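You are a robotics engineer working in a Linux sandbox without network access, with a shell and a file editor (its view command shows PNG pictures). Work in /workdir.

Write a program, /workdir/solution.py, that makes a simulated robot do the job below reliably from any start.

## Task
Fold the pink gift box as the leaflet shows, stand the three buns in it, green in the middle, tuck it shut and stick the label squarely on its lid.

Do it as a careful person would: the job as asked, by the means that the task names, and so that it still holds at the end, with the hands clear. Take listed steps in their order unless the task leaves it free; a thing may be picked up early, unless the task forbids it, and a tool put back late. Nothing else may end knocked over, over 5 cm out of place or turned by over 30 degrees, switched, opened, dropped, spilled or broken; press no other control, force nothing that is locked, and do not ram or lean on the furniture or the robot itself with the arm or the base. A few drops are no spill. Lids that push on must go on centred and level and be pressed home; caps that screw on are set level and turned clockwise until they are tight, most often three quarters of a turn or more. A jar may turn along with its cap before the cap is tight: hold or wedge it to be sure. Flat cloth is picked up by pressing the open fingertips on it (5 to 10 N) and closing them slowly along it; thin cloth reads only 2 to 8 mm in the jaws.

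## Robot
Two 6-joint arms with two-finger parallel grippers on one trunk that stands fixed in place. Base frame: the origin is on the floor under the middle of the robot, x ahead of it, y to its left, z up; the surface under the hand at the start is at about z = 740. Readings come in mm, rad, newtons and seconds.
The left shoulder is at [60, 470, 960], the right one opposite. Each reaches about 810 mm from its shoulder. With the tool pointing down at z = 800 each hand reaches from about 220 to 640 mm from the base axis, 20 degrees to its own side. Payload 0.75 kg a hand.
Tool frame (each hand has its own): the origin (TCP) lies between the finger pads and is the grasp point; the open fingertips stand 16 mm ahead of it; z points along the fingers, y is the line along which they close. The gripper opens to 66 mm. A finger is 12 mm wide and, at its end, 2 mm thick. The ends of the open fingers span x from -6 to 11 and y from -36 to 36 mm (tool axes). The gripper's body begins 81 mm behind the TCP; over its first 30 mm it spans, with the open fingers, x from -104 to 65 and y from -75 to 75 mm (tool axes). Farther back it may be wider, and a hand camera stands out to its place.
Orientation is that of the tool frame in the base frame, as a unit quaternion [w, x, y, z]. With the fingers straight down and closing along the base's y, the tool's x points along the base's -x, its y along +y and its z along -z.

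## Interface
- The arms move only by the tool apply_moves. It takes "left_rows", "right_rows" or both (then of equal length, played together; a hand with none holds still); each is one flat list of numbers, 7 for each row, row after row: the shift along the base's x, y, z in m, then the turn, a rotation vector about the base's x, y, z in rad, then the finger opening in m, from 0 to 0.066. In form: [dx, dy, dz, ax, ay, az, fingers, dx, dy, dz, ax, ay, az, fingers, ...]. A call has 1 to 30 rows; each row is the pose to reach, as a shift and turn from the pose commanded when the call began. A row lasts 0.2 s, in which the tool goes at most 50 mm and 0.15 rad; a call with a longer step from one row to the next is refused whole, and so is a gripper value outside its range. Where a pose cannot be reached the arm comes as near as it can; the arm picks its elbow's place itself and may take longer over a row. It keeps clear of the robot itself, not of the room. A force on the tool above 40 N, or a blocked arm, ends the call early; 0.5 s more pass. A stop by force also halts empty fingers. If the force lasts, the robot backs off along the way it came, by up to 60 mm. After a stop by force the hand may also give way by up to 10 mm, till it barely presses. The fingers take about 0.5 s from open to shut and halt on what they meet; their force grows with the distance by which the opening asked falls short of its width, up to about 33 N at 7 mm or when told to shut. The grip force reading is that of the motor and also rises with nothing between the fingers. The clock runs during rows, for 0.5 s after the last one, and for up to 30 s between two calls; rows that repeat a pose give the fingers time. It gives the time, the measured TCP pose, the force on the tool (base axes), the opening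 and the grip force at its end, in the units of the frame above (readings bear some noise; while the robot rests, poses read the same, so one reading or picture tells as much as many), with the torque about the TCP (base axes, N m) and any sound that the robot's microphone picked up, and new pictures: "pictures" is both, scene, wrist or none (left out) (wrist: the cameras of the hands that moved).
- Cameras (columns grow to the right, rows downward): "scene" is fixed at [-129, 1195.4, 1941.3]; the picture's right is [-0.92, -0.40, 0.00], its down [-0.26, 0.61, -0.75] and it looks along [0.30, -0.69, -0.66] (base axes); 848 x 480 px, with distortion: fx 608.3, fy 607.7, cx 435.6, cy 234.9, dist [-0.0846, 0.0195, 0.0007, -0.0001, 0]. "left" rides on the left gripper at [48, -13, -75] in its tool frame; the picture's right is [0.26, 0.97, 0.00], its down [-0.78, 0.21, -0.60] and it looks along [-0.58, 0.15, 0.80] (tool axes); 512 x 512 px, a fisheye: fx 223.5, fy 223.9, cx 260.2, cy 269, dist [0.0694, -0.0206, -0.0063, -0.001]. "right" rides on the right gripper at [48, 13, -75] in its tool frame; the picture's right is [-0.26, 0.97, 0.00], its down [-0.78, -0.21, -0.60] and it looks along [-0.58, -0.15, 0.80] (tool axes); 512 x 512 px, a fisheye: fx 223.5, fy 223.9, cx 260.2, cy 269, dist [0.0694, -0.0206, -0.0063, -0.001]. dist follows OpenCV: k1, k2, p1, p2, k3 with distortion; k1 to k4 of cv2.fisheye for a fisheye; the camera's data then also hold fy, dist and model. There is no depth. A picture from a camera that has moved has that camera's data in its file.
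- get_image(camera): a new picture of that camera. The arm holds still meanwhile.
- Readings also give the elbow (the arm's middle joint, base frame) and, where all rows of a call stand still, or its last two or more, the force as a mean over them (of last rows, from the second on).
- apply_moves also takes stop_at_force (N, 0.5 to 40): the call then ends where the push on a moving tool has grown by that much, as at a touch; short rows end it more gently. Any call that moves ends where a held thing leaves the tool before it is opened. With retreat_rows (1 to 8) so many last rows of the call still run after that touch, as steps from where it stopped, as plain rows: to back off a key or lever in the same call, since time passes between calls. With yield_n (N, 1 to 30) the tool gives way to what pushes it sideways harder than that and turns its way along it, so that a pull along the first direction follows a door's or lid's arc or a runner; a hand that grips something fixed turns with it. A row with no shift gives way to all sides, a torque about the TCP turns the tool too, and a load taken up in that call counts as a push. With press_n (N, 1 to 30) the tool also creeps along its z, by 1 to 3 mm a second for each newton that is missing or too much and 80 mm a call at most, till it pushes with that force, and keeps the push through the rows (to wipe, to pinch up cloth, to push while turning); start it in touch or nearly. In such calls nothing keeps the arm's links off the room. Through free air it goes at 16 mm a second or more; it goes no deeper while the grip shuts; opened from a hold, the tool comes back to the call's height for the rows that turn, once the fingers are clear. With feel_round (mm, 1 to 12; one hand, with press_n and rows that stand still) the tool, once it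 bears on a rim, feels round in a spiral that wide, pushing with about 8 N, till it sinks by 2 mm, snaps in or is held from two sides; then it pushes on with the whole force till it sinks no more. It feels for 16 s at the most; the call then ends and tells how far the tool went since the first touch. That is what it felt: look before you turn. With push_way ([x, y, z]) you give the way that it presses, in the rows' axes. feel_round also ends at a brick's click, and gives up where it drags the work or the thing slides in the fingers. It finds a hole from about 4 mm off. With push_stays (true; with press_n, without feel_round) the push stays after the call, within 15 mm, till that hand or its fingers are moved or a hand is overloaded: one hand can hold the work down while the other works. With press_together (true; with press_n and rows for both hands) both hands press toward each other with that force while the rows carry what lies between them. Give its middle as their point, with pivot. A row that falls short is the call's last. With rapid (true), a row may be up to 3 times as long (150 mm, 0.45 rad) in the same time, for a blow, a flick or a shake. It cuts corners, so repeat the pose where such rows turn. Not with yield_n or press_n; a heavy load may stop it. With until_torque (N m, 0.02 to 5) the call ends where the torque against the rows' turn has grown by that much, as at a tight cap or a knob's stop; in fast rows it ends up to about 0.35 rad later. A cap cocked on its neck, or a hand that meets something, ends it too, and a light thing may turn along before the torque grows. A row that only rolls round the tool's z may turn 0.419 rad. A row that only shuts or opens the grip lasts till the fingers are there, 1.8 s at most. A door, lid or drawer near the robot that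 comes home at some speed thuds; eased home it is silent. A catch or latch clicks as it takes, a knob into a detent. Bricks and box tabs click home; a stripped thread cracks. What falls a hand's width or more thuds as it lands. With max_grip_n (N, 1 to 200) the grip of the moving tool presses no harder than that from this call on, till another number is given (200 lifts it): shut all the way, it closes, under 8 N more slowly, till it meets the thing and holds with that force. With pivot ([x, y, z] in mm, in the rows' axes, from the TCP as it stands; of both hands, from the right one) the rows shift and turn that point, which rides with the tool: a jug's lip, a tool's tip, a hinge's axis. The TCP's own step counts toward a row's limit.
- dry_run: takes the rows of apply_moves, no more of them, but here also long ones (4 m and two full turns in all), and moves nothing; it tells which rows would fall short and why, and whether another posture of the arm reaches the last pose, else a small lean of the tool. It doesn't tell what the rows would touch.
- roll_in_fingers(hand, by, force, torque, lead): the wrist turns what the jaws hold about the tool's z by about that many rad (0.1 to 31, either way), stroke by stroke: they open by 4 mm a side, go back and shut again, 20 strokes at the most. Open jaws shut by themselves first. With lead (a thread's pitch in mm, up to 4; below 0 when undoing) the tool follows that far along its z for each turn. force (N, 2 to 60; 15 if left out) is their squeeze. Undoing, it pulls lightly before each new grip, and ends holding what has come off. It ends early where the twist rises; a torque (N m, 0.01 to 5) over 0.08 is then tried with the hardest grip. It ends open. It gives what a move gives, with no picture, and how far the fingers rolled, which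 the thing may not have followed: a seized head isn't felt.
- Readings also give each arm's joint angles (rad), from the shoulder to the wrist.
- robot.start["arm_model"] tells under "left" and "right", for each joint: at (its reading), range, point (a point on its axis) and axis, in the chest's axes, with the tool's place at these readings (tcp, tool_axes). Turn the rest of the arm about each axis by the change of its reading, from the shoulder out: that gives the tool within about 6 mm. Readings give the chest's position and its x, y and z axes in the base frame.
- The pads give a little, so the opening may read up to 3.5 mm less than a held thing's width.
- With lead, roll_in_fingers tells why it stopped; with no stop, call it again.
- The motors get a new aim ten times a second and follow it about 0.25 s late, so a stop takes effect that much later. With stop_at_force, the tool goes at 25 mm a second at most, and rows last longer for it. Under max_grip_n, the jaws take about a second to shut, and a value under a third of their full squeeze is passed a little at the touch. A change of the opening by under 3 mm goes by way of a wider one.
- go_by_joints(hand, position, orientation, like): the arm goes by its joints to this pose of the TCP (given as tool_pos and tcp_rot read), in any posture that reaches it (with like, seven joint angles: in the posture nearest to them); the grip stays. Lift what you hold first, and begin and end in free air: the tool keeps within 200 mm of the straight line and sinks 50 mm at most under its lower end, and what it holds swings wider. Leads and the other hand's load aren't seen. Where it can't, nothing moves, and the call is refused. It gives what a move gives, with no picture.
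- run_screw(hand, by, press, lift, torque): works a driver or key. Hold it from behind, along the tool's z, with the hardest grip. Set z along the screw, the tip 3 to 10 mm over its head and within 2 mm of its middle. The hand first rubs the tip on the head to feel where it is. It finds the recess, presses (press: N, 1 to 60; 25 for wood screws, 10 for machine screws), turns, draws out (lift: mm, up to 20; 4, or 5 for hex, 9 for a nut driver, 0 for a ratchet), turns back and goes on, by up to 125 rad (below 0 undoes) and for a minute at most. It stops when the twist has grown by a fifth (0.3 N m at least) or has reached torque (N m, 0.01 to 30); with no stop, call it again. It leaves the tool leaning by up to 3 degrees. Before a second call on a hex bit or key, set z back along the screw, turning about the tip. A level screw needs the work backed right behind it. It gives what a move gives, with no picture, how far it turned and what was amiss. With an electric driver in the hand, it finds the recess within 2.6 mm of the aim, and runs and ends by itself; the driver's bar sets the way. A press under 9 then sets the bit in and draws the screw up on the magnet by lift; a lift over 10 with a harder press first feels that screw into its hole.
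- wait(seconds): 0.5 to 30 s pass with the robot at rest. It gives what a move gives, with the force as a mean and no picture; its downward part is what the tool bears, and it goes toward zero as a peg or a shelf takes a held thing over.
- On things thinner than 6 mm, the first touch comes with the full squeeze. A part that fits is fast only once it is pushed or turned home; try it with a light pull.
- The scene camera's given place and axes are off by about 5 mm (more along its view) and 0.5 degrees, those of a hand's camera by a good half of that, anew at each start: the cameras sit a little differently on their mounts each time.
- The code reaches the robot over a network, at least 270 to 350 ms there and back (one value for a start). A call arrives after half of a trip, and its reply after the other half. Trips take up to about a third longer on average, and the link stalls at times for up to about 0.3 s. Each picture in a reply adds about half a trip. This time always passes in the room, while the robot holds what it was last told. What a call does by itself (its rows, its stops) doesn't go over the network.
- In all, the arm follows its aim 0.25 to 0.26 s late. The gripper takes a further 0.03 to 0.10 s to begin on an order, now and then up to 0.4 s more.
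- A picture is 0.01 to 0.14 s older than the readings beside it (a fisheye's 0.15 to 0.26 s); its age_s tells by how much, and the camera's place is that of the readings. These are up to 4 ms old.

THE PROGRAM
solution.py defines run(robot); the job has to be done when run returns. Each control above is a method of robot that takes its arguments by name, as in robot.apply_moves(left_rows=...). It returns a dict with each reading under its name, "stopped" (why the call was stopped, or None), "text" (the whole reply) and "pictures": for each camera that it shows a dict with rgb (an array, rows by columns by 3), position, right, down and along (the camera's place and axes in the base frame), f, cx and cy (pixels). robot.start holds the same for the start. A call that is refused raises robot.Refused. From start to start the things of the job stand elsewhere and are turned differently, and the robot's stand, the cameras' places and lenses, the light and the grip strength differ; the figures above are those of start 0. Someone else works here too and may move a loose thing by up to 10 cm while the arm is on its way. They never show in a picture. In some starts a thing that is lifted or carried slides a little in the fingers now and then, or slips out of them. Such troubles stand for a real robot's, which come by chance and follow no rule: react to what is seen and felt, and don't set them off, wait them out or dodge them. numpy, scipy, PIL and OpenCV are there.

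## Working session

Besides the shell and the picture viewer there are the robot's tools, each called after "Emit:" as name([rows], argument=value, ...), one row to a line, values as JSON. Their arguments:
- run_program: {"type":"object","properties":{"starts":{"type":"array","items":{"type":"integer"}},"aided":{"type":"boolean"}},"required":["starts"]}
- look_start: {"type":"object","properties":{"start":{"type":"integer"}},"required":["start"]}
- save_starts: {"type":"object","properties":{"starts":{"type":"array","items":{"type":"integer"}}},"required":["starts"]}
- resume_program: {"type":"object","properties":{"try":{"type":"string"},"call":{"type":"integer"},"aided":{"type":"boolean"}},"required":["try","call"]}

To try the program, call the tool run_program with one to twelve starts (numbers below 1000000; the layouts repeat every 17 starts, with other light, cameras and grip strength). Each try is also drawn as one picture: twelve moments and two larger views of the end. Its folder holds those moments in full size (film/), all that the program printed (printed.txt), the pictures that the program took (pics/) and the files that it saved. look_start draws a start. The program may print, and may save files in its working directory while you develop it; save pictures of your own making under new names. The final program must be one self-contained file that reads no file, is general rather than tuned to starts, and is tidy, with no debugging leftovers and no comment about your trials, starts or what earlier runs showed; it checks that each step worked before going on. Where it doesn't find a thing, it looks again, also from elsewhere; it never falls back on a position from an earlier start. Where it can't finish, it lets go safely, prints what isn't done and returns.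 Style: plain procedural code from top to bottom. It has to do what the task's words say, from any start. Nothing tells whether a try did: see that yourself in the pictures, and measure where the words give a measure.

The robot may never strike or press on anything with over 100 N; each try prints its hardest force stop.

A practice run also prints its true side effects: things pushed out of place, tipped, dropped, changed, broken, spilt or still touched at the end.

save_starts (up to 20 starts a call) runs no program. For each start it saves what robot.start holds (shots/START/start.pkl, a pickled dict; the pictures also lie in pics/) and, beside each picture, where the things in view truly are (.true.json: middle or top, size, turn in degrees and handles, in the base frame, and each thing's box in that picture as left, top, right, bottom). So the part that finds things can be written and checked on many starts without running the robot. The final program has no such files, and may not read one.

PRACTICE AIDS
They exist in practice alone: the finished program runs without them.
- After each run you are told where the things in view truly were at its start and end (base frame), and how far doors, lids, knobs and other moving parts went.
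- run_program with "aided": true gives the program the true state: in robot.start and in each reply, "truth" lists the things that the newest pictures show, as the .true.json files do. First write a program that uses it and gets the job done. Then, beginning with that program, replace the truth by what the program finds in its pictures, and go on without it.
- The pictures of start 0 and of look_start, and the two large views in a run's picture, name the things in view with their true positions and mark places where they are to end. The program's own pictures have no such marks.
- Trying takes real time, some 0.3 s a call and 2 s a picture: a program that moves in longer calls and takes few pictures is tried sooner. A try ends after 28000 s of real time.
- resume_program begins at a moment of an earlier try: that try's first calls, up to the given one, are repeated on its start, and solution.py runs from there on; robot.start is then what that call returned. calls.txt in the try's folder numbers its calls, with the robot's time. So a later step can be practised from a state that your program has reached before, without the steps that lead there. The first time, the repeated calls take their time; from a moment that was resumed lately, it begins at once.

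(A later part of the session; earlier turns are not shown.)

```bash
    found = find_label(look("right"), label[:3], np.eye(3), 70)
    print("label", lean, found)  # DEV
    if not found or norm(found[0] - label[:3]) > 12:
        raise Trouble("the label is no longer where it was")
    path = peel_path(np.r_[found], lean)
    move("right", *path[1:3])
    settle("right")
    move("right", *path[3:], speed=22)
    tlabel("picked")  # DEV


def label_place():
    return np.r_[at("right", (2, 39, 58.5))["p"], W["place"][2]]


def on_label(u, z=0, force=0, gap=0, lean=30):
    """The left hand's fingertips over the label's place on the lid."""
    return at("left", (2 + u, -39, 58.5 + u / 22 + z), ry(lean) @ grip_axes(90, lean, 175), gap, -force * UP)


def lay_path(place, lean, free):
    """The label's far edge meets the lid first; the rest is rolled down, and the finger peeled off it."""
    touch = vec(35 - free * sin(lean), free * cos(lean))
    steps = [touch + (0, 36), touch + (0, 7), touch + (0, 1)]
    steps += [touch + (vec(39 - free, 10) - touch) * part for part in ((0.38, 0.2), (0.67, 0.48), (0.88, 0.75), (1, 1))]
    return ([at_label(place, u, z, lean, 0) for u, z in steps]
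            + [at_label(place, u - free, z, lean - less, 14) for u, z, less in ((39, 10, 0), (28, 10, 0), (18, 12, 5), (10, 30, 5))])


def lay_label():
    place = label_place()
    lean = best_lean((33, 27, 21, 15), lambda lean: lay_path(place, lean, 60))
    travel({"right": lay_path(place, lean, 60)})
    arrive({"left": [on_label(80, 45, gap=66), on_label(18)]})
    p, R = tip("right")
    face = R[:, 1] * np.sign(R[2, 1])
    axes = np.c_[R[:, 2], np.cross(face, R[:, 2]), face]
    found = find_label(look("left"), p, axes, 80)
    if not found:
        raise Trouble("the label is not between the fingers")
    along, aside, _ = (found[0] - p) @ axes @ rz(found[1])
    print("held", along, aside, found[1])  # DEV
    path = lay_path(place, lean, along + 35)
    for point in path:
        point["p"] = point["p"] - aside * rz(place[3])[:, 1]
        point["R"] = point["R"] @ turn(-np.radians(found[1]) * face @ R)
    move("right", path[1])
    settle("right")
    move("right", *path[2:7], speed=20)
    move("left", on_label(40, 20), on_label(18, 8))
    settle("left")
    move("left", on_label(18), on_label(18, 0, 5), speed=30)
    move("right", *path[7:], speed=20)
    tlabel("laid")  # DEV
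    move("right", pose(path[-1]["p"] + vec(0, -60, 50)))
    move("left", on_label(18), on_label(18, 20))
    park("right")


def press_label():
    path = [on_label(u, z, force, 26, 0) for u in np.linspace(29, -31, 7) for z, force in ((7, 0), (1, 0), (0, 6), (0, 6), (1, 0), (7, 0))]
    move("left", on_label(29, 20, 0, 26, 0))
    settle("left")
    move("left", *path, on_label(-31, 60, 0, 66, 0), speed=60)
    where("left", "pressed")  # DEV


def stick_label():
    pick_label()
    locate("left", 1)
    park("left")
    lay_label()
    press_label()
    tlabel("end")  # DEV
E
cat > src/75_run.py <<'E'


# ---------------------------------------------------------------- the job

def survey():
    calibrate()
    survey_label()
    place = W["place"]
    for W["side y"] in range(45, 101, 5):
        W["place"] = side_place("right")
        if all(clearance("right", q, W["things"]["feeder"]) > 10
               for point in scoop_path("right") for q in postures("right", point["p"], point["R"])):
            break
    W["place"] = place
    print("side y", W["side y"]); tlocate_off()  # DEV


def back_off():
    """Stop pressing, let go of whatever the fingers hold, and get both hands clear."""
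    for hand in HANDS:
        W[hand]["gap"] = W["reply"][hand + "_finger_gap"]
    for hand in sorted(HANDS, key=lambda hand: W[hand]["push"][2], reverse=True):
        p, R = goal(hand)
        move(hand, pose(), pose(gap=min(W[hand]["gap"] + 14, 66)), hold=2, max_grip_n=200)
        for way in (40 * UP - 70 * R[:, 2], 90 * UP, 30 * UP):
            try:
                move(hand, pose(p + way), speed=70)
                break
            except Trouble:
                continue
    for hand in HANDS:
        park(hand)


STEPS = [("survey", survey), ("clear", clear_buns), ("front", fold_front_wall), ("back", fold_back_wall),
         ("right", lambda: fold_side("right")), ("left", lambda: fold_side("left")), ("buns", box_buns),
         ("lid", fold_lid), ("tuck", tuck_lid), ("label", stick_label)]
E
cat >> src/80_dev.py <<'E'
def tlocate_off():
    if not DEV.get('fake') and 'pink gift box' in DEV['truth']: W['toff'] = W['place'] - true_place(); print('toff', W['toff'])
def tfit(hand, fit, sigma, share, n):
    T = {k: v for k, v in DEV['truth'].items() if v['n'] == DEV['n']}
    has = 'pink gift box' in T and 'toff' in W
    err = fit[:3] - (true_place() + W['toff'] if has else W['place'])
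    ang = [(k, a, T.get(k, {}).get('now', np.nan), s) for k, a, s in zip(NAMES[1:], fit[3:], sigma[3:])]
    if hand == 'arrive' and share > 0.6 and np.abs(fit[:3] - W['place']).max() < 3: return
    print('see', hand[0], int(n), 'q%.2f' % share, fit[:3].round().astype(int), 'err', err, 's%.1f' % sigma[:2].max(), ' '.join('%s=%.0f/%.0f~%.0f' % (short(k), a, t, s) for k, a, t, s in ang if k in W['doubts'] or abs(a - t) > 5 and 'top' not in k))
def tlabel(tag):
    if DEV.get('fake'): return
    print(tag, [(in_box('left', vec(*t['centre']) + vec(*W['toff'][:2], 0)), t['yaw'] + 90 - true_place()[2], t['tilt'], t['foot_top_z']) for t in W['reply'].get('truth', []) if t['name'] == 'order label'])
def steps(robot, first='survey', last='label', tries=1):
    names = [n for n, _ in STEPS]
    if first == 'survey': begin(robot); note_cameras()
    for name, step in STEPS[names.index(first):names.index(last) + 1]:
        for k in range(tries):
            try:
                if k: back_off(); W['buns'] = W['buns'] * (name != 'buns'); locate('left', 2)
                step(); break
            except Trouble as e:
                if k == tries - 1: raise
                print('TROUBLE', name, e)
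        mark(name)
    park(*HANDS)
E
sed -i "s/^def tbuns():/def tbuns():\n    if 'toff' not in W: return/" src/80_dev.py
cat > dev/all.py <<'E'
def dev(robot): steps(robot, tries=2)
E
./b.sh all.py; grep -n "def mark" -A3 src/80_dev.py
```

```text
28:def mark(name):
29-    pickle.dump(({k: v for k, v in W.items() if k != 'robot'}, DEV['n']), open('mark_%s.pkl' % name, 'wb'))
30-    print('MARK', name, 'call', DEV['n'], 't', W['reply']['time_s'], 'real', int(time.time() - DEV['t0']))
31-def restore(robot, path):
```

```bash
cd /workdir && wc -l src/* && cat b.sh l.sh && cat src/10_arm.py
```

```text
  389 src/10_arm.py
  235 src/20_see.py
  116 src/30_box.py
  256 src/35_fit.py
   77 src/37_spots.py
  419 src/40_fold.py
  162 src/50_buns.py
  153 src/60_lid.py
  124 src/70_label.py
   37 src/75_run.py
  118 src/80_dev.py
 2086 total
#!/bin/bash
# dev build: b.sh experiment.py
cd /workdir; cat src/[1-7]*.py src/80_dev.py > dev/sol.py; cat dev/sol.py dev/$1 > solution.py; python3 -m py_compile solution.py
#!/bin/bash
cd /workdir; n=$(ls runs | tail -1 | cut -c1-3); for d in runs/${1:-$n}_*; do echo "== $d"; grep '^\[' $d/log.txt | cut -c1-${2:-170}; done; date +%H:%M
import re

import cv2
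import numpy as np
from scipy.spatial.distance import cdist
from scipy.spatial.transform import Rotation

HANDS = ("left", "right")
SIDE = {"left": 1, "right": -1}
OTHER = {"left": "right", "right": "left"}
TABLE = 740.0
UP = np.array([0.0, 0.0, 1.0])
DOWN = np.diag([-1.0, 1.0, -1.0])

# The arm: link lengths (mm), joint limits (rad), friction dead bands (rad), give (rad per N mm).
UPPER, KNEE = np.hypot(300, 59.55), np.arctan2(59.55, 300)
FORE, HAND = 300.0, 199.7
TIP = np.array([3.0, 0.0, 16.0])
Q_LOW = np.array([-3.0, -1.78, 0.32, -3.0, -1.8, -3.0])
Q_HIGH = np.array([3.0, 1.2, 3.05, 3.0, 2.16, 3.0])
DEAD_BAND = np.array([4.6, 11.7, 7.1, 1.5, 1.1, 4.5]) / 1000
GIVE = 1 / np.array([43e3, 200e3, 170e3, 78e3, 37e3, 10.4e3])

# What the program knows: the robot, its last reply, both arms, the box.
W = {}


class Trouble(Exception):
    """A step did not work out."""


# ---------------------------------------------------------------- geometry

def rot_x(a):
    c, s = np.cos(a), np.sin(a)
    return np.array([[1, 0, 0], [0, c, -s], [0, s, c]])


def rot_y(a):
    c, s = np.cos(a), np.sin(a)
    return np.array([[c, 0, s], [0, 1, 0], [-s, 0, c]])


def rot_z(a):
    c, s = np.cos(a), np.sin(a)
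    return np.array([[c, -s, 0], [s, c, 0], [0, 0, 1]])


def rx(deg):
    return rot_x(np.radians(deg))


def ry(deg):
    return rot_y(np.radians(deg))


def rz(deg):
    return rot_z(np.radians(deg))


def turn(vector):
    return cv2.Rodrigues(np.asarray(vector, float))[0]


def turn_of(R):
    return Rotation.from_matrix(R).as_rotvec()


def vec(*values):
    return np.array(values, float)


def norm(v):
    return np.linalg.norm(v, axis=-1)


def unit(v):
    return v / (norm(v)[..., None] + 1e-12)


def aim(heading, lean, roll=0):
    """Fingers leaning from straight down toward a heading; at roll 0 the camera trails them."""
    return rz(heading) @ ry(-lean) @ DOWN @ rz(roll)


# ---------------------------------------------------------------- kinematics

def chain(hand, q):
    """TCP, tool axes, joint points and joint axes of the nominal arm."""
    s = -SIDE[hand]
    shoulder = vec(60, -470 * s, 960)
    A = rot_z(s * q[0])
    B = A @ rot_y(q[1])
    C = B @ rot_y(q[2])
    D = C @ rot_z(s * q[3])
    E = D @ rot_y(q[4])
    R = E @ rot_z(s * q[5])
    elbow = shoulder + B @ vec(59.55, 0, 300)
    wrist = elbow + C[:, 2] * FORE
    points = np.array([shoulder, shoulder, elbow, wrist, wrist, wrist])
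    axes = np.array([s * A[:, 2], B[:, 1], C[:, 1], s * C[:, 2], D[:, 1], s * E[:, 2]])
    return wrist + R[:, 2] * HAND, R, points, axes


def jacobian(hand, q, ahead=(0, 0, 0)):
    p, R, points, axes = chain(hand, q)
    return np.vstack([np.cross(axes, p + R @ ahead - points).T, axes.T])


def nominal_joints(hand, p, R):
    """Joints of the nominal arm for a TCP pose, in both postures of the wrist."""
    s = -SIDE[hand]
    w = p - R[:, 2] * HAND - vec(60, -470 * s, 960)
    c = (w @ w - UPPER ** 2 - FORE ** 2) / (2 * UPPER * FORE)
    if abs(c) > 1:
        return []
    bend = np.arccos(c)
    pitch = np.arctan2(np.hypot(w[0], w[1]), w[2]) - np.arctan2(FORE * np.sin(bend), UPPER + FORE * c)
    yaw = np.arctan2(w[1], w[0])
    M = (rot_z(yaw) @ rot_y(pitch + bend)).T @ R
    return [vec(s * yaw, pitch - KNEE, bend + KNEE, s * np.arctan2(f * M[1, 2], f * M[0, 2]),
                f * np.arccos(np.clip(M[2, 2], -1, 1)), s * np.arctan2(f * M[2, 1], -f * M[2, 0]))
            for f in (1, -1)]


def sag(hand, q):
    """How far each joint rests beyond its command under the arm's weight."""
    _, R, points, axes = chain(hand, q)
    lever = np.cross(-UP, axes)
    return (lever @ R[:, 0] * vec(0, -0.6, 1.2, -1.4, -1.0, -4.2)
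            + lever @ R[:, 2] * vec(0, 2.2, 3.1, 10.3, 5.9, 0)
            + lever @ (points[3] - points[2]) * vec(0, 12.7, 7.4, 0, 0, 0) / 300
            + lever @ (points[2] - points[0]) * vec(0, 14.6, 0, 0, 0, 0) / 300) / 1000


def tip_pose(hand, q, cal=None):
    """True fingertip pose at joint readings q.

    cal: joint offsets (0:6, mrad), shift and turn of the arm's foot (6:12), of its camera (12:18).
    """
    cal = W[hand]["cal"] if cal is None else cal
    p, R = chain(hand, q + cal[:6] / 1000)[:2]
    B, foot = turn(cal[9:12] / 1000), vec(60, 470 * SIDE[hand], 830)
    return foot + cal[6:9] + B @ (p + R @ TIP - foot), B @ R


def postures(hand, p, R):
    """All joint readings that put the true fingertips at a pose."""
    cal = W[hand]["cal"]
    B, foot = turn(cal[9:12] / 1000), vec(60, 470 * SIDE[hand], 830)
    both = nominal_joints(hand, foot + B.T @ (p - R @ TIP - foot - cal[6:9]), B.T @ R)
    return [q for q in (q - cal[:6] / 1000 for q in both) if (q > Q_LOW).all() and (q < Q_HIGH).all()]


def joints_for(hand, p, R, near):
    """The posture for a pose that is nearest to `near`, or None if the pose is out of reach."""
    return min(postures(hand, p, R), key=lambda q: np.abs(q - near).sum(), default=None)


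def read_tcp(reply, hand):
    w, x, y, z = reply[hand + "_tcp_rot"]
    return vec(*reply[hand + "_tool_pos"]), Rotation.from_quat([x, y, z, w]).as_matrix()


def read_joints(reply, hand):
    """The joint readings, sharpened by the finer reading of the tool's pose."""
    q = np.delete(vec(*reply[hand + "_joint angles"]), 2)
    p, R = chain(hand, q)[:2]
    p_read, R_read = read_tcp(reply, hand)
    weight = vec(6, 6, 6, 800, 800, 800)
    J = jacobian(hand, q) * weight[:, None]
    miss = np.r_[p_read - p, turn_of(R_read @ R.T)] * weight
    return q + np.linalg.solve(J.T @ J + np.eye(6) * 1400 ** 2, J.T @ miss)


# ---------------------------------------------------------------- motion

def begin(robot):
    W.clear()
    W.update(robot=robot, folds=dict.fromkeys(NAMES[1:], 0.0), doubts=set(), fixed=set(), things={}, buns=[], clicks=0)
    for hand in HANDS:
        q = read_joints(robot.start, hand)
        W[hand] = dict(cal=np.zeros(18), goal=q, gap=66.0, push=np.zeros(3), trim=np.zeros(6),
                       way=np.zeros(6), command=(chain(hand, q - sag(hand, q))[0], DOWN), drift=0)
    take_reply(robot.start)


def take_reply(reply):
    W["reply"] = reply
    for hand in HANDS:
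        W[hand]["q"] = read_joints(reply, hand)


def tip(hand):
    """Where the fingertips are."""
    return tip_pose(hand, W[hand]["q"])


def goal(hand):
    """Where the fingertips were last sent."""
    return tip_pose(hand, W[hand]["goal"])


def command_for(hand, q, way, push):
    """The TCP command under which the joints come to q and the fingertips push as told."""
    load = GIVE * (jacobian(hand, q, TIP)[:3].T @ push)
    ordered = q + DEAD_BAND * way - sag(hand, q) + load + W[hand]["trim"]
    return chain(hand, np.clip(ordered, Q_LOW - 0.03, Q_HIGH + 0.015))[:2]


def step_toward(start, end):
    """The pose on the way from start to end that one row can reach."""
    shift, swing = end[0] - start[0], turn_of(end[1] @ start[1].T)
    part = 1 / max(norm(shift) / 49, norm(swing) / 0.145, 1)
    return start[0] + part * shift, turn(part * swing) @ start[1]


def play(tracks, hold=0, **options):
    """Send rows of (joints, gap, push) per hand. A hand without a track rests in its dead band."""
    count, first = max(len(track) for track in tracks.values()) + hold, 0
    while first < count:
        rows, end = {}, min(first + 30, count)
        for hand in HANDS:
            arm = W[hand]
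            if hand not in tracks:
                if not arm["way"].any() or options.get("pictures") == "wrist":
                    continue
                arm["way"] = np.zeros(6)
            track = tracks.get(hand) or [(arm["goal"], arm["gap"], arm["push"])]
            p0, R0 = arm["command"]
            rows[hand + "_rows"] = []
            for k in range(first, end):
                q, arm["gap"], arm["push"] = track[min(k, len(track) - 1)]
                arm["way"] = np.clip(arm["way"] + (q - arm["goal"]) / 0.0006, -1, 1)
                arm["goal"] = q
                p, R = arm["command"] = step_toward(arm["command"], command_for(hand, q, arm["way"], arm["push"]))
                row = np.r_[(p - p0) / 1000, turn_of(R @ R0.T), np.clip(arm["gap"], 0, 66) / 1000]
                rows[hand + "_rows"] += row.tolist()
        reply = W["robot"].apply_moves(**rows, **{k: v for k, v in options.items() if end == count or k != "pictures"})
        take_reply(reply)
        W["clicks"] += "click" in str(reply.get("heard"))
        why = reply["stopped"] or " ".join(reply[key] for key in reply if "out of reach" in key)
        # Card that springs off a finger also ends a call; the rest of the rows is then sent again.
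        loose = re.search(r"row (\d+).*held thing left", why)
        for hand in HANDS:
            if why and hand + "_rows" in rows:
                arm = W[hand]
                arm.update(drift=0, trim=np.zeros(6))
                arm["command"] = command_for(hand, arm["q"], np.zeros(6), np.zeros(3))
                if not loose:
                    arm.update(goal=arm["q"], way=np.zeros(6), push=np.zeros(3))
        if why and not loose:
            raise Trouble("the arm stopped: " + why)
        first = first + int(loose.group(1)) if loose else end
        count += bool(loose) and first >= count
    return reply


def pose(p=None, R=None, gap=None, push=(0, 0, 0)):
    """A waypoint for the fingertips; what is left out stays as it is."""
    return dict(p=p, R=R, gap=gap, push=vec(*push))


def plan(paths, speed, begins=None):
    """Rows along straight lines through each hand's waypoints; hands reach their n-th together."""
    tracks = {hand: [] for hand in paths}
    begins = begins or {hand: W[hand]["goal"] for hand in paths}
    state = {hand: (*tip_pose(hand, q), W[hand]["gap"], W[hand]["push"], q) for hand, q in begins.items()}
    for k in range(max(len(path) for path in paths.values())):
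        ends, steps = {}, 1
        for hand, path in paths.items():
            point, (p0, R0, gap0, push0, _) = path[min(k, len(path) - 1)], state[hand]
            p, R, gap = (old if point[key] is None else point[key]
                         for key, old in (("p", p0), ("R", R0), ("gap", gap0)))
            ends[hand] = (p, R, gap, point["push"])
            steps = max(steps, norm(p - p0) / (0.2 * speed), norm(turn_of(R @ R0.T)) / 0.1,
                        abs(gap - gap0) / (0.4 * speed), norm(point["push"] - push0) / 4)
        steps = int(np.ceil(steps - 1e-6))
        for hand, (p, R, gap, push) in ends.items():
            p0, R0, gap0, push0, q = state[hand]
            swing = turn_of(R @ R0.T)
            for t in np.arange(1, steps + 1) / steps:
                after = joints_for(hand, p0 + (p - p0) * t, turn(swing * t) @ R0, q)
                if after is None or np.abs(after - q).max() > 0.7:
                    raise Trouble("the %s hand cannot reach %s" % (hand, np.round(p0 + (p - p0) * t)))
                q = after
                tracks[hand].append((q, gap0 + (gap - gap0) * t, push0 + (push - push0) * t))
            state[hand] = (p, R, gap, push, q)
    return tracks


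def move(hand, *path, speed=100, **options):
    return play(plan({hand: path}, speed), **options)


def move_both(paths, speed=100, **options):
    return play(plan(paths, speed), **options)


def posture_for(hand, path):
    """The posture at a path's first waypoint from which the hand best follows the rest."""
    best, lowest = None, np.inf
    for q in postures(hand, path[0]["p"], path[0]["R"]):
        try:
            rows = np.array([row[0] for row in plan({hand: path}, 200, {hand: q})[hand]])
        except Trouble:
            continue
        room = np.minimum(rows - Q_LOW, Q_HIGH - rows)[:, 3:].min()
        cost = np.abs(q - W[hand]["goal"]).sum() + 2 * abs(q[3]) + 30 * max(0.3 - room, 0)
        if cost < lowest:
            best, lowest = q, cost
    if best is None:
        raise Trouble("the %s hand cannot work at %s" % (hand, np.round(path[0]["p"])))
    return best


def free_way(hand, end, bulge, steps):
    """Joints on the way to a posture: the wrist's turn evenly, the fingertips keep to a bulged line."""
    start, rows = W[hand]["goal"], []
    a, b = tip_pose(hand, start)[0], tip_pose(hand, end)[0]
    for t in np.arange(1, steps + 1) / steps:
        part = t * t * (3 - 2 * t) if bulge.any() else t
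        q, line = start + (end - start) * part, a + (b - a) * part + bulge * (1 - (2 * t - 1) ** 4)
        for _ in range(4):
            J = jacobian(hand, q, TIP)[:3, :3]
            q[:3] += np.linalg.solve(J.T @ J + np.eye(3) * 30 ** 2, J.T @ (line - tip_pose(hand, q)[0]))
            q = np.clip(q, Q_LOW, Q_HIGH)
        rows.append(q)
    return rows


def best_bulge(hand, end):
    """The smallest detour that keeps the hand clear of things."""
    things, s = obstacles(hand), SIDE[hand]
    best = (-np.inf, None)
    for bulge in ((0, 0, 0), (0, 0, 40), (-40, 0, 30), (0, 50 * s, 30), (0, 0, 90), (-80, 0, 50), (0, 100 * s, 50),
                  (-70, 80 * s, 50), (0, 0, 150), (-60, 60 * s, 140), (0, 0, 210)):
        room = [clearance(hand, q, things) for q in [W[hand]["goal"]] + free_way(hand, end, vec(*bulge), 16)]
        best = max(best, (min(room[1:-1]), bulge))
        if best[0] >= min(room[0] - 2, room[-1] - 2, 20):
            break
    if best[0] < 5: print("tight travel", hand, best, room[0], room[-1])  # DEV
    return vec(*best[1])


def travel(paths, **options):
    """Go through free air to each path's first waypoint, in the posture that suits the rest of the path."""
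    ends = {hand: posture_for(hand, path) for hand, path in paths.items()}
    bulges = {hand: best_bulge(hand, end) for hand, end in ends.items()}
    steps = 2
    for hand, end in ends.items():
        rows = [W[hand]["goal"]] + free_way(hand, end, bulges[hand], 16)
        for q0, q in zip(rows, rows[1:]):
            (p0, R0), (p, R) = tip_pose(hand, q0), tip_pose(hand, q)
            steps = max(steps, 16 * max(norm(p - p0) / 36, norm(turn_of(R @ R0.T)) / 0.115, np.abs(q - q0).max() / 0.2))
    tracks = {}
    for hand, end in ends.items():
        gap = W[hand]["gap"] if paths[hand][0]["gap"] is None else paths[hand][0]["gap"]
        tracks[hand] = [(q, gap, np.zeros(3)) for q in free_way(hand, end, bulges[hand], int(np.ceil(steps)))]
        W[hand]["trim"] = np.zeros(6)
    reply = play(tracks, **options)
    for hand in ends:
        learn_command(hand)
    return reply


def learn_command(hand):
    """In free air, what the hand misses its goal by tells where the robot's own command stands."""
    arm = W[hand]
    arm["drift"] += 1
    gain = max(1 / arm["drift"], 0.15)
    (p, R), (p_goal, R_goal) = chain(hand, arm["q"])[:2], chain(hand, arm["goal"])[:2]
    arm["command"] = (arm["command"][0] + gain * (p - p_goal),
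                      turn(gain * turn_of(R @ R_goal.T)) @ arm["command"][1])


def settle(*hands, within=0.7, tries=3):
    """Trim the command until the hands, which must be free to move, stand at their goals."""
    for _ in range(tries):
        off = [hand for hand in hands if norm(tip(hand)[0] - goal(hand)[0]) > within]
        if not off:
            return
        for hand in off:
            arm = W[hand]
            miss = arm["goal"] - arm["q"]
            back = miss * arm["way"] <= 0
            arm["trim"] = arm["trim"] + miss * (np.abs(arm["way"]) > 0.5)
            arm["way"] = np.where(back, np.clip(miss / 0.001, -1, 1), arm["way"])
        play({hand: [] for hand in off}, hold=1)
```

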